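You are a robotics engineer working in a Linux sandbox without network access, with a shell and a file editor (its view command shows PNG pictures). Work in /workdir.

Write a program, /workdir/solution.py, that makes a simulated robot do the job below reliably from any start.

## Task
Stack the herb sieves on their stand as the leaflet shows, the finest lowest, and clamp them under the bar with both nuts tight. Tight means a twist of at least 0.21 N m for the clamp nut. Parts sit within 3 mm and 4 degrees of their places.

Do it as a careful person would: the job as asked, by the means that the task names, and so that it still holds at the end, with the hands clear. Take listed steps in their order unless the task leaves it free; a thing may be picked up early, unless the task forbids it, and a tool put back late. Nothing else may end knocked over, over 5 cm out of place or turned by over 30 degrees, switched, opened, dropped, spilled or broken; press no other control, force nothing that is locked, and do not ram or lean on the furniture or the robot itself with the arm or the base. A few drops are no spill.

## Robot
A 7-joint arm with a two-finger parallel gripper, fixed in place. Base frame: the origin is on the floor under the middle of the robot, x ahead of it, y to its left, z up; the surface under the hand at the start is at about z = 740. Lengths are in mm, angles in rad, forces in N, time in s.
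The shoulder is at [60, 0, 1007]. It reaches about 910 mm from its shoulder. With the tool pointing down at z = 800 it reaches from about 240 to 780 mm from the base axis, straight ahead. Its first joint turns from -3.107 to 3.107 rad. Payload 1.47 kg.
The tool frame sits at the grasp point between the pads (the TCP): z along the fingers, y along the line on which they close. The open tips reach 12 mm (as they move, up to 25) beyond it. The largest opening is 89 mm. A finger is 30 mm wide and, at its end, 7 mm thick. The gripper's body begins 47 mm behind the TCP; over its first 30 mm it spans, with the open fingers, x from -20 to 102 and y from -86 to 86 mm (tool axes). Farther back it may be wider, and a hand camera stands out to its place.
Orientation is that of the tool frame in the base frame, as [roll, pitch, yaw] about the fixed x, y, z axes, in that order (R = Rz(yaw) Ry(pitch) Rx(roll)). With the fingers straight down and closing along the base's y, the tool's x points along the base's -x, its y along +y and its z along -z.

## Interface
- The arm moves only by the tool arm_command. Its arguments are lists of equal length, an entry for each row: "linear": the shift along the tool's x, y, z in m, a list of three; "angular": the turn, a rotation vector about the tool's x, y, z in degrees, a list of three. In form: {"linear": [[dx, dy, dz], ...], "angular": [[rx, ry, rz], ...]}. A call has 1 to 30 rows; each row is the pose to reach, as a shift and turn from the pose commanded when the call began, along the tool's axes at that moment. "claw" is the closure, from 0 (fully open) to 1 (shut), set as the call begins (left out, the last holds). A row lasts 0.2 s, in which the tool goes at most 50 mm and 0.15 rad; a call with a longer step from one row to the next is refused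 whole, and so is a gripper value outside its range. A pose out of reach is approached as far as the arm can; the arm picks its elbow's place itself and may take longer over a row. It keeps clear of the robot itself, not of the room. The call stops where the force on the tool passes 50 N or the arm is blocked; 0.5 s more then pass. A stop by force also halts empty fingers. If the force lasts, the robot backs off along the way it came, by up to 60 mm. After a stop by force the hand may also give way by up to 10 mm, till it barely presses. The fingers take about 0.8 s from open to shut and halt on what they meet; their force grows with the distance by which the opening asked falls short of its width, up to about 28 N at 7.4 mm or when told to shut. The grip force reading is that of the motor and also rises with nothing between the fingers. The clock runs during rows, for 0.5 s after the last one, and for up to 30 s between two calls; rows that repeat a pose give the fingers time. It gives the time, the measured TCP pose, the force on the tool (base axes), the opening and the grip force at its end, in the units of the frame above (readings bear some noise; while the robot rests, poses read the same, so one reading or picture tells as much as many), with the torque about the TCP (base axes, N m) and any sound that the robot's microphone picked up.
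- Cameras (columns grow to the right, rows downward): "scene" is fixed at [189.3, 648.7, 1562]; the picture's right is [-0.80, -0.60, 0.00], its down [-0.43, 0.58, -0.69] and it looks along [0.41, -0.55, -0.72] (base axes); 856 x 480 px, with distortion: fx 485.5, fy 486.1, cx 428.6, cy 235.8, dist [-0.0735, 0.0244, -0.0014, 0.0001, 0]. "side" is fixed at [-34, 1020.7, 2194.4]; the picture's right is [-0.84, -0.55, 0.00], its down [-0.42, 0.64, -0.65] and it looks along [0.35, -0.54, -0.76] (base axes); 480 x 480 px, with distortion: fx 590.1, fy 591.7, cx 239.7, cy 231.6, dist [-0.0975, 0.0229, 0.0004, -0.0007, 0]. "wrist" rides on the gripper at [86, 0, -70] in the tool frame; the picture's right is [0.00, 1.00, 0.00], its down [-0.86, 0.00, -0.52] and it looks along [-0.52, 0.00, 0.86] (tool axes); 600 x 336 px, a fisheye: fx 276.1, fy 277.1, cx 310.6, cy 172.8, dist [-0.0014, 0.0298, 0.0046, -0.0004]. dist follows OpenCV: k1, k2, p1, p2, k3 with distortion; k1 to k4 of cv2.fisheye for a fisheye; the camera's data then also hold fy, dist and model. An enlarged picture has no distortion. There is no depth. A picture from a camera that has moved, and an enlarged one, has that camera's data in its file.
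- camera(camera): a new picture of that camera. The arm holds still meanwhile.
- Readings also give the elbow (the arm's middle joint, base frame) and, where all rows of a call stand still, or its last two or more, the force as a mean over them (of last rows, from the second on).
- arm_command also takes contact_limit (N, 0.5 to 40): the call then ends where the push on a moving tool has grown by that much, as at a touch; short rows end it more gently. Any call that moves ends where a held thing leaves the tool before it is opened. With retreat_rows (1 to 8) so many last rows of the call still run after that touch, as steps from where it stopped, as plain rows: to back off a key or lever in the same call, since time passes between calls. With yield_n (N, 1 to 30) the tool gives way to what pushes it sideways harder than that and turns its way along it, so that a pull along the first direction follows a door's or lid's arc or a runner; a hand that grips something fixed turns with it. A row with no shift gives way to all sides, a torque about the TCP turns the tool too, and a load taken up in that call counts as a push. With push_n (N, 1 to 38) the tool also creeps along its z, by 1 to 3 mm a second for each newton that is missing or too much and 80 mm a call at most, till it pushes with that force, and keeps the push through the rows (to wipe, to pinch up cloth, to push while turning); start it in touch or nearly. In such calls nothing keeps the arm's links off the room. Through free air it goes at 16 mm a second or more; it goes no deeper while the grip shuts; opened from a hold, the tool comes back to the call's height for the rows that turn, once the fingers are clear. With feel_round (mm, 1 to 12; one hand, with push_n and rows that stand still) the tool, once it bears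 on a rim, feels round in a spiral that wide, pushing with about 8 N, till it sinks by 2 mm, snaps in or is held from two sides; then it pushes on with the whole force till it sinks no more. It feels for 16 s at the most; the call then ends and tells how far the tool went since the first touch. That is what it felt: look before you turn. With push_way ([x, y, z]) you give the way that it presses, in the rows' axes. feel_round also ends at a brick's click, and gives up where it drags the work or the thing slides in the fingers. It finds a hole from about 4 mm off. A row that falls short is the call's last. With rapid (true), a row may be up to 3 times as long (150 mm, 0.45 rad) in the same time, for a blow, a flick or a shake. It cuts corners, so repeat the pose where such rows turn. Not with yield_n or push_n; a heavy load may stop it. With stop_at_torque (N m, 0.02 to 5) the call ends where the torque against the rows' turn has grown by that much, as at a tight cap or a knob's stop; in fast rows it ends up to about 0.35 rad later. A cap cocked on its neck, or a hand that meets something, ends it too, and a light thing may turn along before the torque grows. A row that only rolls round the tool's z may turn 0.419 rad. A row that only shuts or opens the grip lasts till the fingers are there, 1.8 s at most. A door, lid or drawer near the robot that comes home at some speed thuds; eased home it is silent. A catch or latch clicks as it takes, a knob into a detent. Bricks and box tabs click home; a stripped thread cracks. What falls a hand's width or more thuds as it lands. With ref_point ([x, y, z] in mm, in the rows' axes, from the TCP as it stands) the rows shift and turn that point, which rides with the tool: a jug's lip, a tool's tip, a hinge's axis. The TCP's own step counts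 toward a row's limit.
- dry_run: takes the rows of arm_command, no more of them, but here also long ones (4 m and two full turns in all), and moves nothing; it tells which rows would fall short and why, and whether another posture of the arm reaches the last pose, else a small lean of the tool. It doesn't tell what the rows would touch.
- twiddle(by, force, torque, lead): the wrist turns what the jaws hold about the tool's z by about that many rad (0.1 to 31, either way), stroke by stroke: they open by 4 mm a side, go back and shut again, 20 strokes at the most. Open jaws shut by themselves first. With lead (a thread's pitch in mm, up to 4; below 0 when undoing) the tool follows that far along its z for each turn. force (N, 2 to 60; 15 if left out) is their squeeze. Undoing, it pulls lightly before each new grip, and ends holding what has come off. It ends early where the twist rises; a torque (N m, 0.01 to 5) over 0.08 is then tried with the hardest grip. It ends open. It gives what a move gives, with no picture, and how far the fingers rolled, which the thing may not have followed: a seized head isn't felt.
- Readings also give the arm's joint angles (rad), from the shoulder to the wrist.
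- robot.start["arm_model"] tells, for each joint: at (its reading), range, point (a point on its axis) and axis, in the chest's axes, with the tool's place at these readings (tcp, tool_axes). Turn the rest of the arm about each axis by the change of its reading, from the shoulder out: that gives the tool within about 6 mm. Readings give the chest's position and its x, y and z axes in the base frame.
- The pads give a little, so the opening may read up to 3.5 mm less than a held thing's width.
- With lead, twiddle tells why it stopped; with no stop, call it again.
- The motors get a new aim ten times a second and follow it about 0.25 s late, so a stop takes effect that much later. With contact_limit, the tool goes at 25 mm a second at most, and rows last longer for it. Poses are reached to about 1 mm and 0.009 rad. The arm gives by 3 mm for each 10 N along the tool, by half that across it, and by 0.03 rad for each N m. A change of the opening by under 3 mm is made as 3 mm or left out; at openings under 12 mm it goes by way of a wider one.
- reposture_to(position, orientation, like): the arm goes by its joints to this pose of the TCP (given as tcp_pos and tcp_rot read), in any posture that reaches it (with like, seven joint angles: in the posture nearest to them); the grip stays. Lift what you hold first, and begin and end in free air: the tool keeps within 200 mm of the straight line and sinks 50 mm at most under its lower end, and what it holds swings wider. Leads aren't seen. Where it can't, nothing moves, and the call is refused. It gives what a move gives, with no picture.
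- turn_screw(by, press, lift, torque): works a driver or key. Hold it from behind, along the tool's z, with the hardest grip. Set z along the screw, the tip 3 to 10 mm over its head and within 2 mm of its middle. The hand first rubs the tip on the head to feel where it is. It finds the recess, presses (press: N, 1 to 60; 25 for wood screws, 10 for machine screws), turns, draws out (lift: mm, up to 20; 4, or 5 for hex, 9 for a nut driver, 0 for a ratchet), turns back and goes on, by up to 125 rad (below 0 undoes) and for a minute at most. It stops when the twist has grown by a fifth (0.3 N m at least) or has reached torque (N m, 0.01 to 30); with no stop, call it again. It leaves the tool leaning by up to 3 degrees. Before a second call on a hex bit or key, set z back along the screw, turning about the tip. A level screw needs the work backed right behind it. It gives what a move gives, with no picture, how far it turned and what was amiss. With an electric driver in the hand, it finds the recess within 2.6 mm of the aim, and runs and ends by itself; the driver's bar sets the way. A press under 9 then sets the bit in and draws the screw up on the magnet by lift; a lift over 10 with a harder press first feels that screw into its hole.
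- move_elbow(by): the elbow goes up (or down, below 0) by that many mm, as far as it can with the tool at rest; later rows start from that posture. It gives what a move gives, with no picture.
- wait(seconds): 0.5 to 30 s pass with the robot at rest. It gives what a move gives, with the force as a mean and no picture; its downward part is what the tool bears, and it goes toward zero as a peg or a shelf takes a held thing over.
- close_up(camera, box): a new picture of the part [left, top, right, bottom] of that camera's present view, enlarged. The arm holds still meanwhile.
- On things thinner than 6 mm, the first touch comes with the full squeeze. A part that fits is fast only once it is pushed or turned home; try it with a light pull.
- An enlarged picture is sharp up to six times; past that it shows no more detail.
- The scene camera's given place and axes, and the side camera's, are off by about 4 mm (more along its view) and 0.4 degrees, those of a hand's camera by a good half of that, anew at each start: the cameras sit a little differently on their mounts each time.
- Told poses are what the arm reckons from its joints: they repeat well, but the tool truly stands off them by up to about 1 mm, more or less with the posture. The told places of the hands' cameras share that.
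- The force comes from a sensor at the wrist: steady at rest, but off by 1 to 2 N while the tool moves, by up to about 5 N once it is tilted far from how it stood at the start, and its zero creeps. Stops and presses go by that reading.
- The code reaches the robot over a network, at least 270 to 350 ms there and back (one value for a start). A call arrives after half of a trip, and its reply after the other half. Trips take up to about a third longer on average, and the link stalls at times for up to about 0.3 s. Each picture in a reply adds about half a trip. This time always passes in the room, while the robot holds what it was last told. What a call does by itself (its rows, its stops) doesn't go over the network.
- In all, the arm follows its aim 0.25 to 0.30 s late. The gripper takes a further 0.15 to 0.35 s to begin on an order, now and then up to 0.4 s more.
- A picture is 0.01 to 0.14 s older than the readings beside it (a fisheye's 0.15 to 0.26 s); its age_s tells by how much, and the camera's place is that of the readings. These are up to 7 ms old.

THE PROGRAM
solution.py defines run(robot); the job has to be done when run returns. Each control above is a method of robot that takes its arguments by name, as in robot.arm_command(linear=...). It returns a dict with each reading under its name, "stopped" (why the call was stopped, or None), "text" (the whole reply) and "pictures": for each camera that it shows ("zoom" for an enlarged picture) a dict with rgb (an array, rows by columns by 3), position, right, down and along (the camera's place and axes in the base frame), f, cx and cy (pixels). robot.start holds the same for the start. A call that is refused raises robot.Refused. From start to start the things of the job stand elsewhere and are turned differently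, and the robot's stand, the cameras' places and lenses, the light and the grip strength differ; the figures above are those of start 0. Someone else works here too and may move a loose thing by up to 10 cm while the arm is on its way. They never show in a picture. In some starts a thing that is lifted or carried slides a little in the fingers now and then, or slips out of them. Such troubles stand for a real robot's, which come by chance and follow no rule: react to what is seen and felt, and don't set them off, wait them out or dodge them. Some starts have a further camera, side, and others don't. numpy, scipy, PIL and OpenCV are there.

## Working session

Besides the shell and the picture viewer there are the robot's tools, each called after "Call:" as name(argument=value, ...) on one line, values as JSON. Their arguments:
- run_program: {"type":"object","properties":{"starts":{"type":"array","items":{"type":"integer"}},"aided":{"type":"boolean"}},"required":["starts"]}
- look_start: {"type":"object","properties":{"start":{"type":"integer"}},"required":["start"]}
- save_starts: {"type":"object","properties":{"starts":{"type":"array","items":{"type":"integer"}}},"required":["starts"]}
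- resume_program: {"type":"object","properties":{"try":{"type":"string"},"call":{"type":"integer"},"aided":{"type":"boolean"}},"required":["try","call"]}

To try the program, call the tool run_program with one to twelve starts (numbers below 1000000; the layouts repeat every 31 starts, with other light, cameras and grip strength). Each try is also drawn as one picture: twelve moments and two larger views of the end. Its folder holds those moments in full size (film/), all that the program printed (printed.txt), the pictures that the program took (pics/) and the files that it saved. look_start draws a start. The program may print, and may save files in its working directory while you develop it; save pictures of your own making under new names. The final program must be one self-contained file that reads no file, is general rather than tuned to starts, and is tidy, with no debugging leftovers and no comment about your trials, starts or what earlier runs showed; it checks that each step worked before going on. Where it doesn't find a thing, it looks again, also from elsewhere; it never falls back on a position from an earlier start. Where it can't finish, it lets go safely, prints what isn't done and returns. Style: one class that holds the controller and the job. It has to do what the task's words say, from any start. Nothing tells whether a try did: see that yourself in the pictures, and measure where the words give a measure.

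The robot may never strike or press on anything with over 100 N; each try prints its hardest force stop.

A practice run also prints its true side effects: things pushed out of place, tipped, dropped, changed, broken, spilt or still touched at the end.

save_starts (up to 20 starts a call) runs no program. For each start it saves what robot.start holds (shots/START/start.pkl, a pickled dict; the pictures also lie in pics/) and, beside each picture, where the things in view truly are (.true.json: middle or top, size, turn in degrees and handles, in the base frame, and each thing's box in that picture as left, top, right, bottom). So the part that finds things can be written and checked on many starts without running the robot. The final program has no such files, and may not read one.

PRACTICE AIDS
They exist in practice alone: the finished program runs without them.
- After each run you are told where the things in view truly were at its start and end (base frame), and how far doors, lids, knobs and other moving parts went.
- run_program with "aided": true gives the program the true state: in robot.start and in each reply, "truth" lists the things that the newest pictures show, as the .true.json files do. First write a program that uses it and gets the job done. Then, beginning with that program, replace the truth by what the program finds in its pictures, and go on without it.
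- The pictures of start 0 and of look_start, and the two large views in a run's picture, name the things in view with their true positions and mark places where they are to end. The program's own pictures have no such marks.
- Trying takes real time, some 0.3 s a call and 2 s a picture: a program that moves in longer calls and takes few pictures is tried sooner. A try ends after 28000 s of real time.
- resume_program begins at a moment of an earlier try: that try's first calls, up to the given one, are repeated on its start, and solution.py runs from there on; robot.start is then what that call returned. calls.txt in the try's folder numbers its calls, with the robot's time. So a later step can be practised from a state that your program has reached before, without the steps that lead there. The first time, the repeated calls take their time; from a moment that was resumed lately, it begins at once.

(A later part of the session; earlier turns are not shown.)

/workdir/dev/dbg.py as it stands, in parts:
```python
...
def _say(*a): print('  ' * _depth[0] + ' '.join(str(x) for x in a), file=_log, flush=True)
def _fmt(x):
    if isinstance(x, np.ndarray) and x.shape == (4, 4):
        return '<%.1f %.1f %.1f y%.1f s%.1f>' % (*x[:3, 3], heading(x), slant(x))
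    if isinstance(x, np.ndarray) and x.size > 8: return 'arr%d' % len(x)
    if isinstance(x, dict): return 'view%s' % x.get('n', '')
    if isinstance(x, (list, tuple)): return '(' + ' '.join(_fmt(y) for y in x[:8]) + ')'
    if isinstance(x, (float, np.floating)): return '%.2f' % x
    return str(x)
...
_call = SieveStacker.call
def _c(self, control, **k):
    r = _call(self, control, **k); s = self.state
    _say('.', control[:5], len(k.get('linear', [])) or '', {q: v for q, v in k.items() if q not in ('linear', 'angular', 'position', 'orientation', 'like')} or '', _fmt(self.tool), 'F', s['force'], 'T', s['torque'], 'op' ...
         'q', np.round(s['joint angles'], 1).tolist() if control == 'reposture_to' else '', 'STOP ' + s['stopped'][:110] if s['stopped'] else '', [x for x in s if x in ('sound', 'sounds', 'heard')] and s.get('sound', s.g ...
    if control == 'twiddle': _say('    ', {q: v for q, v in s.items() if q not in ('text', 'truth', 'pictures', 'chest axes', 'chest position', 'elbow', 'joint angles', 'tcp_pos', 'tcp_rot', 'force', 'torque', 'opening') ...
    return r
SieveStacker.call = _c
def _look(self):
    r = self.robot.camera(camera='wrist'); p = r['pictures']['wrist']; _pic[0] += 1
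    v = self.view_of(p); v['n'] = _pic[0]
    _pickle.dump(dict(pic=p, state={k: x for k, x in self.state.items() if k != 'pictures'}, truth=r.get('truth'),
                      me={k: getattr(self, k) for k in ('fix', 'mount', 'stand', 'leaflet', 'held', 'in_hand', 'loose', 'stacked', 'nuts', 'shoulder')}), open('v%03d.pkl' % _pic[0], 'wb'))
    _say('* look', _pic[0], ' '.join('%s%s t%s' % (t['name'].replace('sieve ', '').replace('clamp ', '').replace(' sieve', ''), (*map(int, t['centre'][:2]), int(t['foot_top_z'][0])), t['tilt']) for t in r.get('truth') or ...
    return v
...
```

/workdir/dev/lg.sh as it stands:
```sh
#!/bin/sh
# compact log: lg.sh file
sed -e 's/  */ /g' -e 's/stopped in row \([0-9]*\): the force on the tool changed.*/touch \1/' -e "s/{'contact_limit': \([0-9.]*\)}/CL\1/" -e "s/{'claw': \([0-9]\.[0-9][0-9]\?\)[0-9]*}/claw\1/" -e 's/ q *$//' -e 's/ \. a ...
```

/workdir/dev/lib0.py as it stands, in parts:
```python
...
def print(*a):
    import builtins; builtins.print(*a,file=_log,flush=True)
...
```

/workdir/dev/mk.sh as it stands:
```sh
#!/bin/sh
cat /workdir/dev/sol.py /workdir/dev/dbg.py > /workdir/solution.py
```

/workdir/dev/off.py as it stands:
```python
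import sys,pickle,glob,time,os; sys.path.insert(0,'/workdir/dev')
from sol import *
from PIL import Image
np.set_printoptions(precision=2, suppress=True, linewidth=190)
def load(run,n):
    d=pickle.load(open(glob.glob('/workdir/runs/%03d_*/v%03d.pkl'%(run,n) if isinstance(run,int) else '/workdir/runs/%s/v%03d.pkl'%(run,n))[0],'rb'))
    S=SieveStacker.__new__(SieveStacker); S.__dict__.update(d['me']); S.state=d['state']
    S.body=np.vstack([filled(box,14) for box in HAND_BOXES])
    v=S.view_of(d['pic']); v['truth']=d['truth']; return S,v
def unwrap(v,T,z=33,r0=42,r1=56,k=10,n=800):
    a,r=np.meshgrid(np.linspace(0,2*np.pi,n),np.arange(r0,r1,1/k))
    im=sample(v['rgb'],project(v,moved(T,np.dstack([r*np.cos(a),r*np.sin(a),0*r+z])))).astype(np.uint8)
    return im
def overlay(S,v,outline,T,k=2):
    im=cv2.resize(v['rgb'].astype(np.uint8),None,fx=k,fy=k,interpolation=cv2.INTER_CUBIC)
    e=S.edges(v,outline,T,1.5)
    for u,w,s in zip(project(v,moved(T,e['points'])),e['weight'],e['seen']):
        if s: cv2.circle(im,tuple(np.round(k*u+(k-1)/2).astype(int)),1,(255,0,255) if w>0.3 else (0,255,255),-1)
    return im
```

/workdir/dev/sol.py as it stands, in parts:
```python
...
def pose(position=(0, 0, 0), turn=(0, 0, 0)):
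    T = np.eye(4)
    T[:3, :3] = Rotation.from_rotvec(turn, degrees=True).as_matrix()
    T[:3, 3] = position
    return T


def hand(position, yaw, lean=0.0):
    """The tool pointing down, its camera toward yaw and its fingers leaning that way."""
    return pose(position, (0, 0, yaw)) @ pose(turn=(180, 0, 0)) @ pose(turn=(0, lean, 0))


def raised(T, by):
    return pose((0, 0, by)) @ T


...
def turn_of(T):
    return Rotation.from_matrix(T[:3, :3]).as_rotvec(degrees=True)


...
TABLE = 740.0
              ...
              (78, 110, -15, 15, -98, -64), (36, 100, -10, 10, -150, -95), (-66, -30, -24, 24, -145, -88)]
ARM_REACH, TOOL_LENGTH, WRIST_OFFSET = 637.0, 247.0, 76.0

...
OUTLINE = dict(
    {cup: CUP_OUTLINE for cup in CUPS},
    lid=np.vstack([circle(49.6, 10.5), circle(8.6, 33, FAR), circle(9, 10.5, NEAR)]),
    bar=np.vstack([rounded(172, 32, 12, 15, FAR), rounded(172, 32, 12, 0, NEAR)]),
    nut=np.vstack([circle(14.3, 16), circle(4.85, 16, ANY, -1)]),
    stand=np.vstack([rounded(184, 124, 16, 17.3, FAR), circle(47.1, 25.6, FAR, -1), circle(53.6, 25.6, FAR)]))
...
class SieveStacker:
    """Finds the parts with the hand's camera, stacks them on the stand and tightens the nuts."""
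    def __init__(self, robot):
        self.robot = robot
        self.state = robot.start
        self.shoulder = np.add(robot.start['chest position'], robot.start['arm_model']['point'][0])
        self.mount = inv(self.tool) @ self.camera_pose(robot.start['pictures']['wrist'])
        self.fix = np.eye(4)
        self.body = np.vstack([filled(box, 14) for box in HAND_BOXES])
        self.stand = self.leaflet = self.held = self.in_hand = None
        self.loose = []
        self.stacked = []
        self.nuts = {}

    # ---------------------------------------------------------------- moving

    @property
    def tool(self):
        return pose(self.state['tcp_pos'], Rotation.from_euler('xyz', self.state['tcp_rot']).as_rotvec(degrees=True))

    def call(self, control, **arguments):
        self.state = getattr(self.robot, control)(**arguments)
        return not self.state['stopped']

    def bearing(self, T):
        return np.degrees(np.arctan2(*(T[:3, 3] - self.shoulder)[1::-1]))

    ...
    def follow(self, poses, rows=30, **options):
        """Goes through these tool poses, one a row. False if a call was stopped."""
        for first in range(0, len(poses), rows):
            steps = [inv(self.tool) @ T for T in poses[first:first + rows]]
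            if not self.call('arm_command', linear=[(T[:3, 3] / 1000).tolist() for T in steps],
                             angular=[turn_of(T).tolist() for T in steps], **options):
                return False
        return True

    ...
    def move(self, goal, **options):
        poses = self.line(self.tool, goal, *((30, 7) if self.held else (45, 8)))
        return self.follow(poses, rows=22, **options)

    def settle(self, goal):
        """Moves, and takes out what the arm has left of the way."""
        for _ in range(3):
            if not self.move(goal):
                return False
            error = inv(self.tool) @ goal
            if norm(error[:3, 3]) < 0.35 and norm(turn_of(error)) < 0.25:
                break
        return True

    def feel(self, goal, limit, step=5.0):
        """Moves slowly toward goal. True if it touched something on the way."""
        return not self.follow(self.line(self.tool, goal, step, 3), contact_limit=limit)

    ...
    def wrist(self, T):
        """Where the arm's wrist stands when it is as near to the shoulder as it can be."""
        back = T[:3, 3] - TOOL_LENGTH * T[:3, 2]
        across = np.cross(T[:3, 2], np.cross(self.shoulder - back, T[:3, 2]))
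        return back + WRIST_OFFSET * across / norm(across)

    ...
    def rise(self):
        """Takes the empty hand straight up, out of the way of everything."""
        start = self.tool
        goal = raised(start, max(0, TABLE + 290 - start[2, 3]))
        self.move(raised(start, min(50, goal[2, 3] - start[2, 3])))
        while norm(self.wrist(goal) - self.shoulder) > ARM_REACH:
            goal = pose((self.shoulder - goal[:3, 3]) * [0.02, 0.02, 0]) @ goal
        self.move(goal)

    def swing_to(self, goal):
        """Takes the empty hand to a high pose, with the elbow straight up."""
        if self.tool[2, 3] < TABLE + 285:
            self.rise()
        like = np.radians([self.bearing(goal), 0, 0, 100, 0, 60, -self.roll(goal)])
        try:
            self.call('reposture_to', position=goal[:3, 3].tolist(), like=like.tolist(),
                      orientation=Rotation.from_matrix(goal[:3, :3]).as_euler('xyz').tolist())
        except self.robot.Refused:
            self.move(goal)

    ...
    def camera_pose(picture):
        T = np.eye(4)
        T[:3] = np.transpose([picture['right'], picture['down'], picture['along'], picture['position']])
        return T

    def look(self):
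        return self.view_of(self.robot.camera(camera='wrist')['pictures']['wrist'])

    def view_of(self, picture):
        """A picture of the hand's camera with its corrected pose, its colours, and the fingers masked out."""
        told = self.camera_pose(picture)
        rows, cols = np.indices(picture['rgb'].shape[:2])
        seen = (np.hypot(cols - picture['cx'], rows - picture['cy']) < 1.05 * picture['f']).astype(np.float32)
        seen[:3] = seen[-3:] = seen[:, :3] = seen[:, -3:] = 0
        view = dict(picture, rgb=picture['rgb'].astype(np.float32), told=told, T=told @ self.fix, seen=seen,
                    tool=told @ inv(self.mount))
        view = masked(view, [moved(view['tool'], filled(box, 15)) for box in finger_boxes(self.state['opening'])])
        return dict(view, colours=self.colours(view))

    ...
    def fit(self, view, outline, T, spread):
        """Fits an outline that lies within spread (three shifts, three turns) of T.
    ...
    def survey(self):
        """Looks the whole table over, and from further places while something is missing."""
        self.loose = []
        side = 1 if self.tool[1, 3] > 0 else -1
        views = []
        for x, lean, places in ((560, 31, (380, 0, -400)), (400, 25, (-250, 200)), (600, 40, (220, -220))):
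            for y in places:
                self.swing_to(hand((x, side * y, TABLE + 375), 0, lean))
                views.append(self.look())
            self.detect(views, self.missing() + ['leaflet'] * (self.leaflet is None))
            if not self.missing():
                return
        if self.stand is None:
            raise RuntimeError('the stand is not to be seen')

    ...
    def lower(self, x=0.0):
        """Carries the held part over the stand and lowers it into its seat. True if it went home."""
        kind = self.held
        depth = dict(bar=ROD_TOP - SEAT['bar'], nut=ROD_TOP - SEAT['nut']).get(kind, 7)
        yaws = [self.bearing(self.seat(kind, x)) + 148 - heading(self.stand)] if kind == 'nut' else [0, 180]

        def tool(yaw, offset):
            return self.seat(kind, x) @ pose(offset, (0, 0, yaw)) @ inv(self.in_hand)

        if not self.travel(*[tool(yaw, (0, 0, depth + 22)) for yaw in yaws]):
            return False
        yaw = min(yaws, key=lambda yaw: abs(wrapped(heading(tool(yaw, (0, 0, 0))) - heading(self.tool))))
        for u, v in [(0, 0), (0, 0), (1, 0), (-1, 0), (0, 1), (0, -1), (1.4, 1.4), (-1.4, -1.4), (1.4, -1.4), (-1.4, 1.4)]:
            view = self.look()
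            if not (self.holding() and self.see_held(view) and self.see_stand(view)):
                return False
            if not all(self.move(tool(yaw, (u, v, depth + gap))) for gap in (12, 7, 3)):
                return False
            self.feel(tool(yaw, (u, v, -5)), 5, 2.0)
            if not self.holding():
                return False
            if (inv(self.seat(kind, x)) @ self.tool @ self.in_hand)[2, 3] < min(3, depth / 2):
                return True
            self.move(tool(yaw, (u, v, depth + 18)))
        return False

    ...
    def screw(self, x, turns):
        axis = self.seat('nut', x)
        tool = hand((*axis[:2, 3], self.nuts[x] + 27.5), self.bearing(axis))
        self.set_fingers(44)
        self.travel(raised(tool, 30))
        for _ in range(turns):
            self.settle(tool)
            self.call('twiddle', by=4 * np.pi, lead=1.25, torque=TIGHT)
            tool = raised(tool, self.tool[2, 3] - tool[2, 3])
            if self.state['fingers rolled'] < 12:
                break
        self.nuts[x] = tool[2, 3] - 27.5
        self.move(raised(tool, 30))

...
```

```bash
cd /workdir; dev/lg.sh runs/010_start0/log.txt | cut -c1-170 | grep -A32 'stack (red)'; cat > /tmp/t4.py <<'E'
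import sys; sys.path.insert(0,'/workdir/dev')
from off import *
for n in (4,5,8,9,10,11,12,13,14,16,21,26):
    S,v=load(10,n); d=inv(S.tool)@v['tool']; print(n,v['tool'][:3,3]-S.tool[:3,3],d[:3,3],turn_of(d))
print(S.mount[:3,3])
E
python3 /tmp/t4.py
```

```text
> stack (red) t=210
 . 2 <553.0 -81.1 997.0 y-1.6 s0.8> F [-0.4, 0.2, -0.4] T [-0.03, -0.06, -0.01] op 17.9
 . 1 <552.9 -81.2 1029.8 y-1.6 s0.8> F [-0.7, -0.2, -0.1] T [0.05, -0.08, -0.01] op 17.9
 . repos <571.7 -293.9 1059.8 y-29.8 s30.8> F [-0.4, 0.0, -0.1] T [-0.01, -0.05, 0.0] op 17.9 q [-0.7, 0.0, 0.2, 2.0, -0.0, 0.6, 0.0] 
 * look 33 
 < detect (red) <554.2 -31.3 740.0 y-1.3 s0.1><791.0 -81.0 740.0 y90.0 s0.0>red<797.6 -424.7 740.0 y0.0 s0.0>
 < plan_grip (<759.7 -454.2 784.1 y-44.9 s35.0> False) 
 > pick ((red <797.6 -424.7 740.0 y0.0 s0.0>) <759.7 -454.2 784.1 y-44.9 s35.0>) t=216
 . 2 claw0.75 <571.5 -294.3 1059.7 y-29.8 s30.7> F [-0.6, 0.1, 0.0] T [-0.01, -0.06, 0.0] op 22.0
 > travel (<759.7 -454.2 817.6 y-44.9 s35.0>) t=218
 . 8 <759.7 -455.9 820.9 y-45.2 s35.2> F [-0.6, 0.0, 0.4] T [0.01, -0.05, 0.03] op 22.0
 * look 34 
 ~ fit 236 <798.1 -423.8 740.0 y0.0 s0.0> d [0.5 0.9 0. ] [0. 0. 0.] q 0.17
 < pick False [ 0.7 -48.2 47.5] [-0.7 0.2 -0. ]
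 . 1 <759.3 -455.4 856.9 y-45.2 s35.2> F [-1.0, 0.2, -0.2] T [-0.04, -0.13, 0.04] op 22.0
 . 2 <759.7 -455.9 909.1 y-45.2 s35.2> F [-0.1, 0.3, 0.7] T [0.0, 0.04, -0.03] op 22.0
 . 3 <732.0 -437.3 1027.9 y-45.1 s35.1> F [-0.1, 0.1, -0.1] T [-0.02, -0.01, -0.01] op 22.0
 . repos <571.8 -295.0 1059.7 y-30.0 s31.1> F [-0.4, 0.2, 0.0] T [-0.03, -0.05, -0.01] op 22.0 q [-0.6, 0.0, 0.1, 2.0, -0.0, 0.6, 0.0] 
 * look 35 
 < detect (red) <554.2 -31.3 740.0 y-1.3 s0.1><791.0 -81.0 740.0 y90.0 s0.0>red<868.0 -463.2 740.0 y0.0 s0.0>
Traceback (most recent call last):
 File "solution.py", line 853, in run
 try: _run(robot)
 ~~~~^^^^^^^
 File "solution.py", line 789, in run
 SieveStacker(robot).run()
 ~~~~~~~~~~~~~~~~~~~~~~~^^
 File "solution.py", line 778, in run
 self.stack(kind)
 ~~~~~~~~~~^^^^^^
 File "solution.py", line 809, in g
 try: r = f(self, *a, **k)
 ~^^^^^^^^^^^^^^^
4 [-1.45 -0.16 -0.93] [1.21 0.84 0.92] [-0.01  0.09 -0.05]
5 [-1.1  -1.94 -0.23] [0.72 2.11 0.23] [ 0.06 -0.05  0.14]
8 [-1.41 -1.33 -0.17] [-0.08  1.94  0.15] [ 0.13 -0.03 -0.09]
9 [-1.46 -1.39 -1.04] [0.01 2.01 1.03] [ 0.1  -0.05 -0.09]
10 [-0.79 -1.88  0.21] [ 0.83  1.87 -0.22] [ 0.13 -0.01 -0.07]
11 [-0.44 -3.2   0.16] [-0.37  3.2  -0.17] [ 0.2  -0.   -0.05]
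12 [-0.03 -1.99  0.06] [ 0.01  1.99 -0.08] [ 0.15  0.03 -0.04]
13 [-0.4  -2.12 -0.3 ] [-0.34  2.13  0.28] [ 0.24 -0.   -0.08]
14 [ 0.3  -2.47  0.02] [ 0.36  2.46 -0.02] [ 0.2  -0.03 -0.13]
16 [-0.52 -1.92 -3.31] [-2.54  0.97  2.74] [ 0.2  -0.11 -0.09]
21 [-0.14 -2.93  0.04] [-0.08  2.93 -0.05] [0.01 0.   0.06]
26 [-0.16 -3.09 -0.  ] [-0.07  3.1  -0.01] [ 0.08 -0.08 -0.04]
[ 85.7   -1.29 -69.5 ]
```

```bash
cd /workdir; cat > dev/e6.py <<'E'

def run(robot):
    S = SieveStacker(robot); D = []
    S.stand = pose((554.2, -31.3, 740), (0, 0, -1.4))
    S.swing_to(hand((554, -31, 1040), 40))
    rng = np.random.default_rng(1)
    cmd = np.zeros(3)
    def rec(tag):
        a = dict(S.state); r = robot.camera(camera='wrist')
        D.append((tag, cmd.copy(), {k: a[k] for k in ('tcp_pos', 'tcp_rot', 'joint angles')}, {k: r.get(k) for k in ('tcp_pos', 'tcp_rot', 'joint angles', 'text')}, r['pictures']['wrist']))
    rec('start')
    steps = [(0,0,40),(0,0,0),(0,0,5),(0,0,5),(0,0,5),(0,0,0),(0.5,0,0),(0.5,0,0),(0.5,0,0),(0,1,0),(0,-1,0),(-1.5,0,0),(0,0,-15),(0,0,0),(30,0,0),(-30,0,0),(0,30,0),(0,-30,0),(0,0,0),(0,0,2),(0,0,2)]
    for d in steps:
        S.call('arm_command', linear=[[x / 1000 for x in d]], angular=[[0, 0, 0]]); cmd = cmd + d
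        rec(d)
    import pickle; pickle.dump((D, robot.start), open('data.pkl', 'wb'))
E
cat dev/sol.py dev/e6.py > solution.py; python3 - <<'E'
import json,numpy as np
for k in ('red sieve','sieve lid','blue sieve','yellow sieve','clamp bar','clamp nut','catch pan','green sieve'):
    d=[]
    for s in range(20):
        import glob
        T={}
        for f in glob.glob(f'/workdir/shots/{s}/pics/*.true.json'):
            for t in json.load(open(f))['things']:
                if t['name']==k: T[tuple(t['centre'])]=1
        d.append(max([int(np.hypot(c[0]-60,c[1])) for c in T] or [0]))
    print(k,sorted(d)[::-1][:14])
E
```

```text
red sieve [857, 849, 849, 847, 846, 845, 843, 828, 823, 811, 767, 766, 762, 729]
sieve lid [836, 821, 815, 800, 790, 782, 779, 774, 771, 770, 752, 748, 741, 724]
blue sieve [782, 683, 660, 618, 615, 611, 585, 549, 531, 514, 512, 486, 485, 481]
yellow sieve [723, 701, 700, 695, 683, 680, 680, 680, 669, 667, 665, 663, 656, 650]
clamp bar [704, 684, 674, 673, 667, 655, 638, 637, 637, 636, 633, 626, 626, 626]
clamp nut [759, 723, 688, 688, 687, 685, 683, 681, 678, 675, 663, 656, 655, 654]
catch pan [687, 679, 658, 635, 634, 623, 620, 617, 615, 582, 570, 564, 531, 524]
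green sieve [560, 555, 549, 548, 546, 544, 539, 531, 515, 509, 509, 493, 487, 486]
```

Call:
run_program(starts=[0], aided=true)

```text
start 0: the program ran to its end; ended at 37 s after 44 calls; force stops 0; side effects: none; picture: runs/011_start0/film.png
truly, at the start (base frame, mm): sieve stand middle [554.0, -31.0, 832.0], turned 179.0 degrees; catch pan middle [424.0, -387.0, 756.0], turned 154.0 degrees; blue sieve middle [733.0, 399.0, 756.0], turned 49.0 degrees; green sieve middle [573.0, -225.0, 756.0], turned -90.0 degrees; yellow sieve middle [706.0, -224.0, 756.0], turned -80.0 degrees; red sieve middle [797.0, -423.0, 756.0], turned -132.0 degrees; sieve lid middle [700.0, 245.0, 756.0], turned 19.0 degrees; clamp bar middle [602.0, 128.0, 747.0], turned -14.0 degrees; clamp nut middle [453.0, 368.0, 748.0], turned 105.0 degrees; clamp nut middle [539.0, 449.0, 748.0], turned 139.0 degrees
truly, at the end (base frame, mm): sieve stand middle [554.0, -31.0, 832.0], turned 179.0 degrees; catch pan middle [424.0, -387.0, 756.0], turned 154.0 degrees; blue sieve middle [733.0, 399.0, 756.0], turned 49.0 degrees; green sieve middle [573.0, -225.0, 756.0], turned -90.0 degrees; yellow sieve middle [706.0, -224.0, 756.0], turned -80.0 degrees; red sieve middle [797.0, -423.0, 756.0], turned -132.0 degrees; sieve lid middle [700.0, 245.0, 756.0], turned 19.0 degrees; clamp bar middle [602.0, 128.0, 747.0], turned -14.0 degrees; clamp nut middle [453.0, 368.0, 748.0], turned 105.0 degrees; clamp nut middle [539.0, 449.0, 748.0], turned 139.0 degrees; leaflet middle [887.0, -68.0, 873.0], turned -89.0 degrees
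```

```bash
cd /workdir; cat > /tmp/t5.py <<'E'
import sys; sys.path.insert(0,'/workdir/dev')
from off import *
D,st=pickle.load(open('runs/011_start0/data.pkl','rb'))
class R: pass
r=R(); r.start=st; S=SieveStacker(r); S.state=dict(S.state); 
def tp(rd): return pose(rd['tcp_pos'],Rotation.from_euler('xyz',rd['tcp_rot']).as_rotvec(degrees=True))
m=st['arm_model']
def fk(q):
    T=np.eye(4)
    for p,a,d in zip(m['point'],m['axis'],np.array(q)-m['at']):
        T=T@pose(p,np.degrees(d)*np.array(a))@pose(-np.array(p))
    E=np.eye(4); E[:3,:3]=np.array(m['tool_axes']).T; E[:3,3]=m['tcp']
    return pose((0,0,1007))@T@E
print(D[0][3])
M=S.mount.copy(); M[:3,3]=(86,0,-70)
T0=S.camera_pose(D[0][4])@inv(M)
stand=None
for tag,cmd,a,b,p in D:
    C=S.camera_pose(p)@inv(M); v=S.view_of(p)
    T,q=S.fit(v,OUTLINE['stand'],pose((554.2,-31.3,740),(0,0,-1.4)),(4,4,4,0,0,1))
    f=lambda X:(inv(T0)@X)[:3,3]-cmd
    print('%-12s'%(tag,),'read',f(tp(a)),'cam',f(C),turn_of(inv(T0)@C),'fk',f(fk(a['joint angles'])),'stand',T[:3,3]-(554,-31,740))
E
python3 /tmp/t5.py | sed 's/  */ /g'
```

```text
{'tcp_pos': None, 'tcp_rot': None, 'joint angles': None, 'text': 'taken'}
start read [ 0.79 -0.64 -0.54] cam [0. 0. 0.] [-0. -0. 0.] fk [ 0.24 -0.44 -0.98] stand [ 1.63 -1.25 -1.56]
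(0, 0, 40) read [ 1.08 -0.64 -1.14] cam [-0.01 -0.38 0.34] [0.38 0.15 0. ] fk [ 1.37 -0.29 -1.52] stand [ 1.21 -1.07 -1.84]
(0, 0, 0) read [ 1.14 -0.86 -0.34] cam [-0.1 -0.2 0.18] [0.36 0.18 0.01] fk [ 0.7 -0.94 0.1 ] stand [ 1.25 -1.35 -1.41]
(0, 0, 5) read [ 1.25 -0.52 -0.24] cam [0.06 0.04 0.26] [0.37 0.17 0.02] fk [ 1.02 -0.65 0.25] stand [ 1.13 -1.33 -0.96]
(0, 0, 5) read [ 1.48 -0.48 0.16] cam [0.44 0.42 0.63] [ 0.34 0.15 -0. ] fk [ 1.31 -0.4 -0.1 ] stand [ 1.49 -1.56 -1.32]
(0, 0, 5) read [ 1.14 -0.38 -0.54] cam [-0.12 0.13 0.25] [0.35 0.16 0.02] fk [ 1.17 -0.56 -0.45] stand [ 1.39 -1.7 -1.13]
(0, 0, 0) read [ 0.99 -0.51 -0.54] cam [-0.04 0.21 0.06] [0.34 0.17 0.02] fk [ 0.93 -0.79 -0.68] stand [ 1.33 -1.69 -1.08]
(0.5, 0, 0) read [ 0.41 -0.57 -0.54] cam [-0.54 0.21 0.06] [0.34 0.17 0.02] fk [ 0.43 -0.79 -0.68] stand [ 1.36 -1.69 -1.05]
(0.5, 0, 0) read [ 1.18 -0.68 -0.44] cam [0.18 0.36 0.16] [ 0.33 0.17 -0. ] fk [ 1.27 -0.88 -0.31] stand [ 1.55 -1.73 -1.37]
(0.5, 0, 0) read [ 0.54 -0.67 -0.44] cam [-0.33 0.36 0.16] [ 0.33 0.17 -0. ] fk [ 0.09 -0.16 -0.31] stand [ 1.65 -1.6 -1.31]
(0, 1, 0) read [ 0.48 -0.67 -0.54] cam [-0.75 0.27 0.25] [0.35 0.17 0.01] fk [ 0.72 -0.55 -0.58] stand [ 1.18 -1.69 -1.36]
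(0, -1, 0) read [ 0.68 -0.68 -0.54] cam [-0.64 0.23 0.06] [0.33 0.17 0.01] fk [ 0.77 -0.88 -0.31] stand [ 1.38 -1.86 -1.18]
(-1.5, 0, 0) read [ 1.04 -0.73 -0.34] cam [0.03 0.08 0.18] [0.36 0.18 0.03] fk [ 0.93 -0.79 -0.68] stand [ 1.4 -1.29 -1.16]
(0, 0, -15) read [ 0.57 -0.81 -0.84] cam [-0.37 -0.15 -0.02] [0.34 0.19 0. ] fk [ 0.5 -1.13 -0.96] stand [ 1.3 -1.51 -1.44]
(0, 0, 0) read [ 0.65 -0.75 -0.64] cam [-0.39 -0.16 0.16] [0.36 0.17 0. ] fk [ 0.49 -1.14 0.03] stand [ 1.32 -1.52 -1.46]
(30, 0, 0) read [ 1.31 -0.66 -0.19] cam [-0.08 0.02 0.19] [0.35 0.16 0. ] fk [ 1.21 -0.74 -0.85] stand [ 1.45 -1.72 -1.22]
(-30, 0, 0) read [ 0.77 -1.04 -0.44] cam [-0.19 -0.38 0.37] [0.34 0.18 0. ] fk [ 0.85 -0.8 -0.12] stand [ 1.35 -1.45 -1.41]
(0, 30, 0) read [ 1.23 -0.7 -0.1 ] cam [-0.31 0.21 0.86] [0.36 0.14 0.04] fk [ 0.97 -0.54 -0.29] stand [ 1.12 -2.05 -1.82]
(0, -30, 0) read [ 0.75 -1.32 0.06] cam [ 0.06 -0.34 0.12] [ 0.32 0.15 -0.02] fk [ 1.17 -1.86 0.03] stand [ 1.58 -1.55 -0.99]
(0, 0, 0) read [ 1.13 -1. -0.24] cam [ 0.01 -0.04 0.23] [0.34 0.14 0. ] fk [ 0.7 -0.94 0.1 ] stand [ 1.37 -1.68 -1.3 ]
(0, 0, 2) read [ 0.93 -0.91 -0.14] cam [-0.12 -0.04 0.33] [0.34 0.15 0.01] fk [ 0.7 -0.95 -0.24] stand [ 1.43 -1.78 -1.34]
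(0, 0, 2) read [ 1.07 -0.93 -0.24] cam [-0.03 -0.13 0.34] [0.36 0.16 0.01] fk [ 0.94 -0.73 -0.36] stand [ 1.27 -1.57 -1.42]
```

```bash
cd /workdir; cat > /tmp/t5.py <<'E'
import sys; sys.path.insert(0,'/workdir/dev')
from off import *
def tp(rd): return pose(rd['tcp_pos'],Rotation.from_euler('xyz',rd['tcp_rot']).as_rotvec(degrees=True))
for f in sorted(glob.glob('runs/006_start*/data.pkl')):
    D,st=pickle.load(open(f,'rb'))
    M=[inv(tp(d[1]))@SieveStacker.camera_pose(d[2]) for d in D if d[0]=='stand']
    M0=inv(tp(st))@SieveStacker.camera_pose(st['pictures']['wrist'])
    N=pose((86,0,-70),(0,-31,0))@pose(turn=(0,0,90))
    print(f[9:16],np.mean([m[:3,3] for m in M],0),np.std([m[:3,3] for m in M],0),np.mean([turn_of(inv(N)@m) for m in M],0),'start',M0[:3,3],turn_of(inv(N)@M0), st['pictures']['wrist']['f'], np.add(st['chest position'],st['arm_model']['point'][0]))
E
python3 /tmp/t5.py | sed 's/  */ /g'
```

```text
start12 [ 85.63 -0.1 -69.8 ] [0.65 1.06 0.1 ] [-0.12 0.03 0.03] start [ 84.4 -0.19 -69.5 ] [-0.16 0.01 -0.06] 276.1 [ 60. 0. 1007.]
start14 [ 85.52 -0.01 -69.69] [0.9 0.89 0.04] [-0.16 -0.07 0.09] start [ 84.8 -1.09 -69.8 ] [-0.21 -0.02 0.04] 276.1 [ 60. 0.2 1007.1]
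start15 [ 85.49 0.06 -69.61] [0.71 0.7 0.18] [-0.18 0.01 0.04] start [ 86.8 0.01 -69.7 ] [-0.12 0.02 0.06] 276.1 [ 60.1 -0.2 1007.1]
start16 [ 85.42 -0.11 -69.3 ] [0.8 0.95 0.13] [-0.16 0.02 0.03] start [ 84.8 -0.59 -69.7 ] [-0.13 -0.14 0.02] 276.1 [ 59.9 -0.1 1007.1]
start17 [ 85.79 -0.32 -69.52] [0.66 0.92 0.13] [-0.14 0.06 -0.06] start [ 85. -1.06 -69.7 ] [-0.26 0.11 0.05] 276.1 [ 60. 0. 1006.9]
start19 [ 85.68 0.08 -69.41] [0.91 1.39 0.26] [-0.17 0.02 -0.08] start [ 84.52 0.59 -69.64] [-0.16 -0.03 -0.06] 276.1 [ 60. 0. 1007.2]
start2/ [ 85.63 0.05 -69.54] [1.1 1.07 0.12] [-0.13 0.09 -0.08] start [ 86.9 1.19 -69.4 ] [-0.12 -0. -0.03] 276.1 [ 60. 0.1 1007.1]
start5/ [ 85.56 0.19 -69.72] [0.99 1.21 0.05] [-0.14 -0.05 0.06] start [ 85.9 -1.16 -69.5 ] [-0.13 -0.03 0.08] 276.1 [ 59.9 -0.1 1007. ]
start7/ [ 85.56 -0.16 -69.65] [1.01 0.74 0.31] [-0.15 -0.03 -0.02] start [ 85.8 -1.11 -69.5 ] [-0.1 -0.12 0.07] 276.1 [ 59.9 0. 1007.1]
start9/ [ 85.62 0.26 -69.35] [0.81 0.94 0.17] [-0.2 -0.01 0.11] start [ 84.3 0.62 -69.9 ] [-0.16 -0.01 0.06] 276.1 [ 60. 0.1 1007. ]
```

```bash
cd /workdir; python3 - <<'E'
s=open('dev/sol.py').read()
def rep(a,b):
    global s
    assert s.count(a)==1, (s.count(a),a)
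    s=s.replace(a,b)
def between(a,b,new):
    global s
    i=s.index(a); j=s.index(b,i); s=s[:i]+new+s[j:]
rep("ARM_REACH, TOOL_LENGTH, WRIST_OFFSET = 637.0, 247.0, 76.0","ARM_REACH, TOOL_LENGTH, WRIST_OFFSET = 640.0, 247.0, 76.0\nCAMERA_MOUNT = pose((85.6, 0, -69.6), (0, -31.15, 0)) @ pose(turn=(0, 0, 90))")
rep("        self.mount = inv(self.tool) @ self.camera_pose(robot.start['pictures']['wrist'])\n","        self.tool = self.reading()\n")
rep("inv(self.mount)","inv(CAMERA_MOUNT)")
between("    @property\n    def tool","    def bearing(",'''    def reading(self):
        return pose(self.state['tcp_pos'], Rotation.from_euler('xyz', self.state['tcp_rot']).as_rotvec(degrees=True))

    def call(self, control, aim=None, **arguments):
        """Runs a control and keeps track of the commanded pose, which is steadier than the read one."""
        self.state = getattr(self.robot, control)(**arguments)
        start, self.tool = self.tool, self.reading()
        if aim is not None:
            way = aim[:3, 3] - start[:3, 3]
            if self.state['stopped']:
                aim = pose(way * (way @ (self.tool - aim)[:3, 3]) / (way @ way + 1e-9)) @ aim
            error = inv(aim) @ self.tool
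            if norm(error[:3, 3]) < 6 and norm(turn_of(error)) < 1.5:
                self.tool = aim
        return not self.state['stopped']

''')
rep('''            steps = [inv(self.tool) @ T for T in poses[first:first + rows]]
            if not self.call('arm_command', linear''','''            batch = poses[first:first + rows]
            steps = [inv(self.tool) @ T for T in batch]
            if not self.call('arm_command', batch[-1], linear''')
between("    def settle(","    def feel(","")
rep("self.call('reposture_to', position","self.call('reposture_to', goal, position")
rep('''        return self.view_of(self.robot.camera(camera='wrist')['pictures']['wrist'])
''','''        """Takes a picture, and draws the tool's pose toward the one that the camera's data tell."""
        view = self.view_of(self.robot.camera(camera='wrist')['pictures']['wrist'])
        error = inv(self.tool) @ view['tool']
        self.tool = self.tool @ pose(0.6 * error[:3, 3], 0.6 * turn_of(error))
        return view
''')
rep('''            if not all(self.move(tool(yaw, (u, v, depth + gap))) for gap in (12, 7, 3)):
''','''            if not self.move(tool(yaw, (u, v, depth + 4))):
''')
rep("            self.settle(tool)\n","            self.look()\n            self.move(tool)\n")
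rep('''        goal = raised(start, max(0, TABLE + 290 - start[2, 3]))
        self.move(raised(start, min(50, goal[2, 3] - start[2, 3])))
        while norm(self.wrist(goal) - self.shoulder) > ARM_REACH:
            goal = pose((self.shoulder - goal[:3, 3]) * [0.02, 0.02, 0]) @ goal
        self.move(goal)
''','''        poses = []
        for z in np.arange(start[2, 3] + 30, TABLE + 320, 30):
            T = raised(poses[-1] if poses else start, 30)
            for _ in range(6):
                if norm(self.wrist(T) - self.shoulder) > ARM_REACH:
                    T = pose((self.shoulder - T[:3, 3]) * [0.007, 0.007, 0]) @ T
            poses.append(T)
        self.follow(poses)
''')
rep('''        if self.tool[2, 3] < TABLE + 285:
            self.rise()
''','''        self.rise()
''')
open('dev/sol.py','w').write(s)
s=open('dev/dbg.py').read()
rep("def _c(self, control, **k):\n    r = _call(self, control, **k)","def _c(self, control, aim=None, **k):\n    r = _call(self, control, aim, **k)")
rep("_fmt(self.tool), 'F'","_fmt(self.tool), 'rd', (self.reading() - self.tool)[:3, 3], 'F'")
between("def _look(self):","    _pickle.dump",'''_look0 = SieveStacker.look
class _Spy:
    def __init__(s, r): s.r = r
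    def camera(s, **k):
        s.last = s.r.camera(**k); return s.last
def _look(self):
    real, before = self.robot, self.tool; self.robot = spy = _Spy(real)
    try: v = _look0(self)
    finally: self.robot = real
    r = spy.last; p = r['pictures']['wrist']; _pic[0] += 1; v['n'] = _pic[0]
''')
rep("('fix', 'mount',","('fix', 'tool',")
rep("_say('* look', _pic[0], ","_say('* look', _pic[0], 'e', (v['tool'] - before)[:3, 3], '%.2f' % norm(turn_of(inv(before) @ v['tool'])), ")
open('dev/dbg.py','w').write(s)
E
dev/mk.sh
```

```text
(no output)
```

Call:
run_program(starts=[5,9], aided=true)

```text
start 5: the program ran to its end; ended at 589 s after 251 calls; force stops 0; side effects: none; picture: runs/012_start5/film.png
truly, at the start (base frame, mm): sieve stand middle [503.0, 74.0, 832.0], turned -162.0 degrees; catch pan middle [398.0, -257.0, 756.0], turned -143.0 degrees; blue sieve middle [496.0, 274.0, 756.0], turned 162.0 degrees; green sieve middle [567.0, -158.0, 756.0], turned -172.0 degrees; yellow sieve middle [711.0, -158.0, 756.0], turned -88.0 degrees; red sieve middle [544.0, -360.0, 756.0], turned -88.0 degrees; sieve lid middle [804.0, 244.0, 756.0], turned 76.0 degrees; clamp bar middle [695.0, 61.0, 747.0], turned -120.0 degrees; clamp nut middle [698.0, 259.0, 748.0], turned 143.0 degrees; clamp nut middle [597.0, 328.0, 748.0], turned 59.0 degrees
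truly, at the end (base frame, mm): sieve stand middle [503.0, 74.0, 832.0], turned -162.0 degrees; catch pan middle [503.0, 74.0, 775.0], turned -90.0 degrees; blue sieve middle [503.0, 74.0, 801.0], turned 147.0 degrees; green sieve middle [503.0, 74.0, 827.0], turned -138.0 degrees; yellow sieve middle [503.0, 74.0, 853.0], turned -41.0 degrees; red sieve middle [502.0, 74.0, 879.0], turned -34.0 degrees; sieve lid middle [502.0, 74.0, 906.0], turned 75.0 degrees; clamp bar middle [503.0, 74.0, 907.0], turned -162.0 degrees; clamp nut middle [436.0, 53.0, 924.0], turned -23.0 degrees; clamp nut middle [569.0, 95.0, 924.0], turned -119.0 degrees
EXC       ~~~~~~~~~~~~~~~~~~~~~~~~~~~~^^^^^^^^^^^^^
           ~~~~~~~~~~~~^^
Refused: row 1 steps farther than a row can; nothing moved

start 9: the program ran to its end; ended at 681 s after 332 calls; force stops 0; side effects: none; picture: runs/012_start9/film.png
truly, at the start (base frame, mm): sieve stand middle [567.0, 17.0, 832.0], turned 31.0 degrees; catch pan middle [371.0, -228.0, 756.0], turned 112.0 degrees; blue sieve middle [471.0, 212.0, 756.0], turned -11.0 degrees; green sieve middle [527.0, -219.0, 756.0], turned 117.0 degrees; yellow sieve middle [663.0, -200.0, 756.0], turned -1.0 degrees; red sieve middle [810.0, -390.0, 756.0], turned -116.0 degrees; sieve lid middle [665.0, 447.0, 756.0], turned -162.0 degrees; clamp bar middle [727.0, 7.0, 747.0], turned 80.0 degrees; clamp nut middle [497.0, 478.0, 748.0], turned 15.0 degrees; clamp nut middle [575.0, 224.0, 748.0], turned 123.0 degrees
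truly, at the end (base frame, mm): sieve stand middle [567.0, 17.0, 832.0], turned 31.0 degrees; catch pan middle [568.0, 17.0, 775.0], turned -2.0 degrees; blue sieve middle [567.0, 17.0, 801.0], turned -7.0 degrees; green sieve middle [567.0, 17.0, 827.0], turned 173.0 degrees; yellow sieve middle [567.0, 17.0, 853.0], turned 49.0 degrees; red sieve middle [568.0, 17.0, 879.0], turned -56.0 degrees; sieve lid middle [568.0, 16.0, 906.0], turned -160.0 degrees; clamp bar middle [568.0, 16.0, 907.0], turned 31.0 degrees; clamp nut middle [627.0, 53.0, 924.0], turned 179.0 degrees; clamp nut middle [447.0, -101.0, 748.0], turned -42.0 degrees
EXC     self.start_nut(-ROD)
    ~~~~~~~~~~~~~~^^^^^^
  File "solution.py", line 816, in g
    try: r = f(self, *a, **k)
             ~^^^^^^^^^^^^^^^
  File "solution.py", line 764, in start_nut
    raise RuntimeError('a nut does not take on its thread')
RuntimeError: a nut does not take on its thread
```

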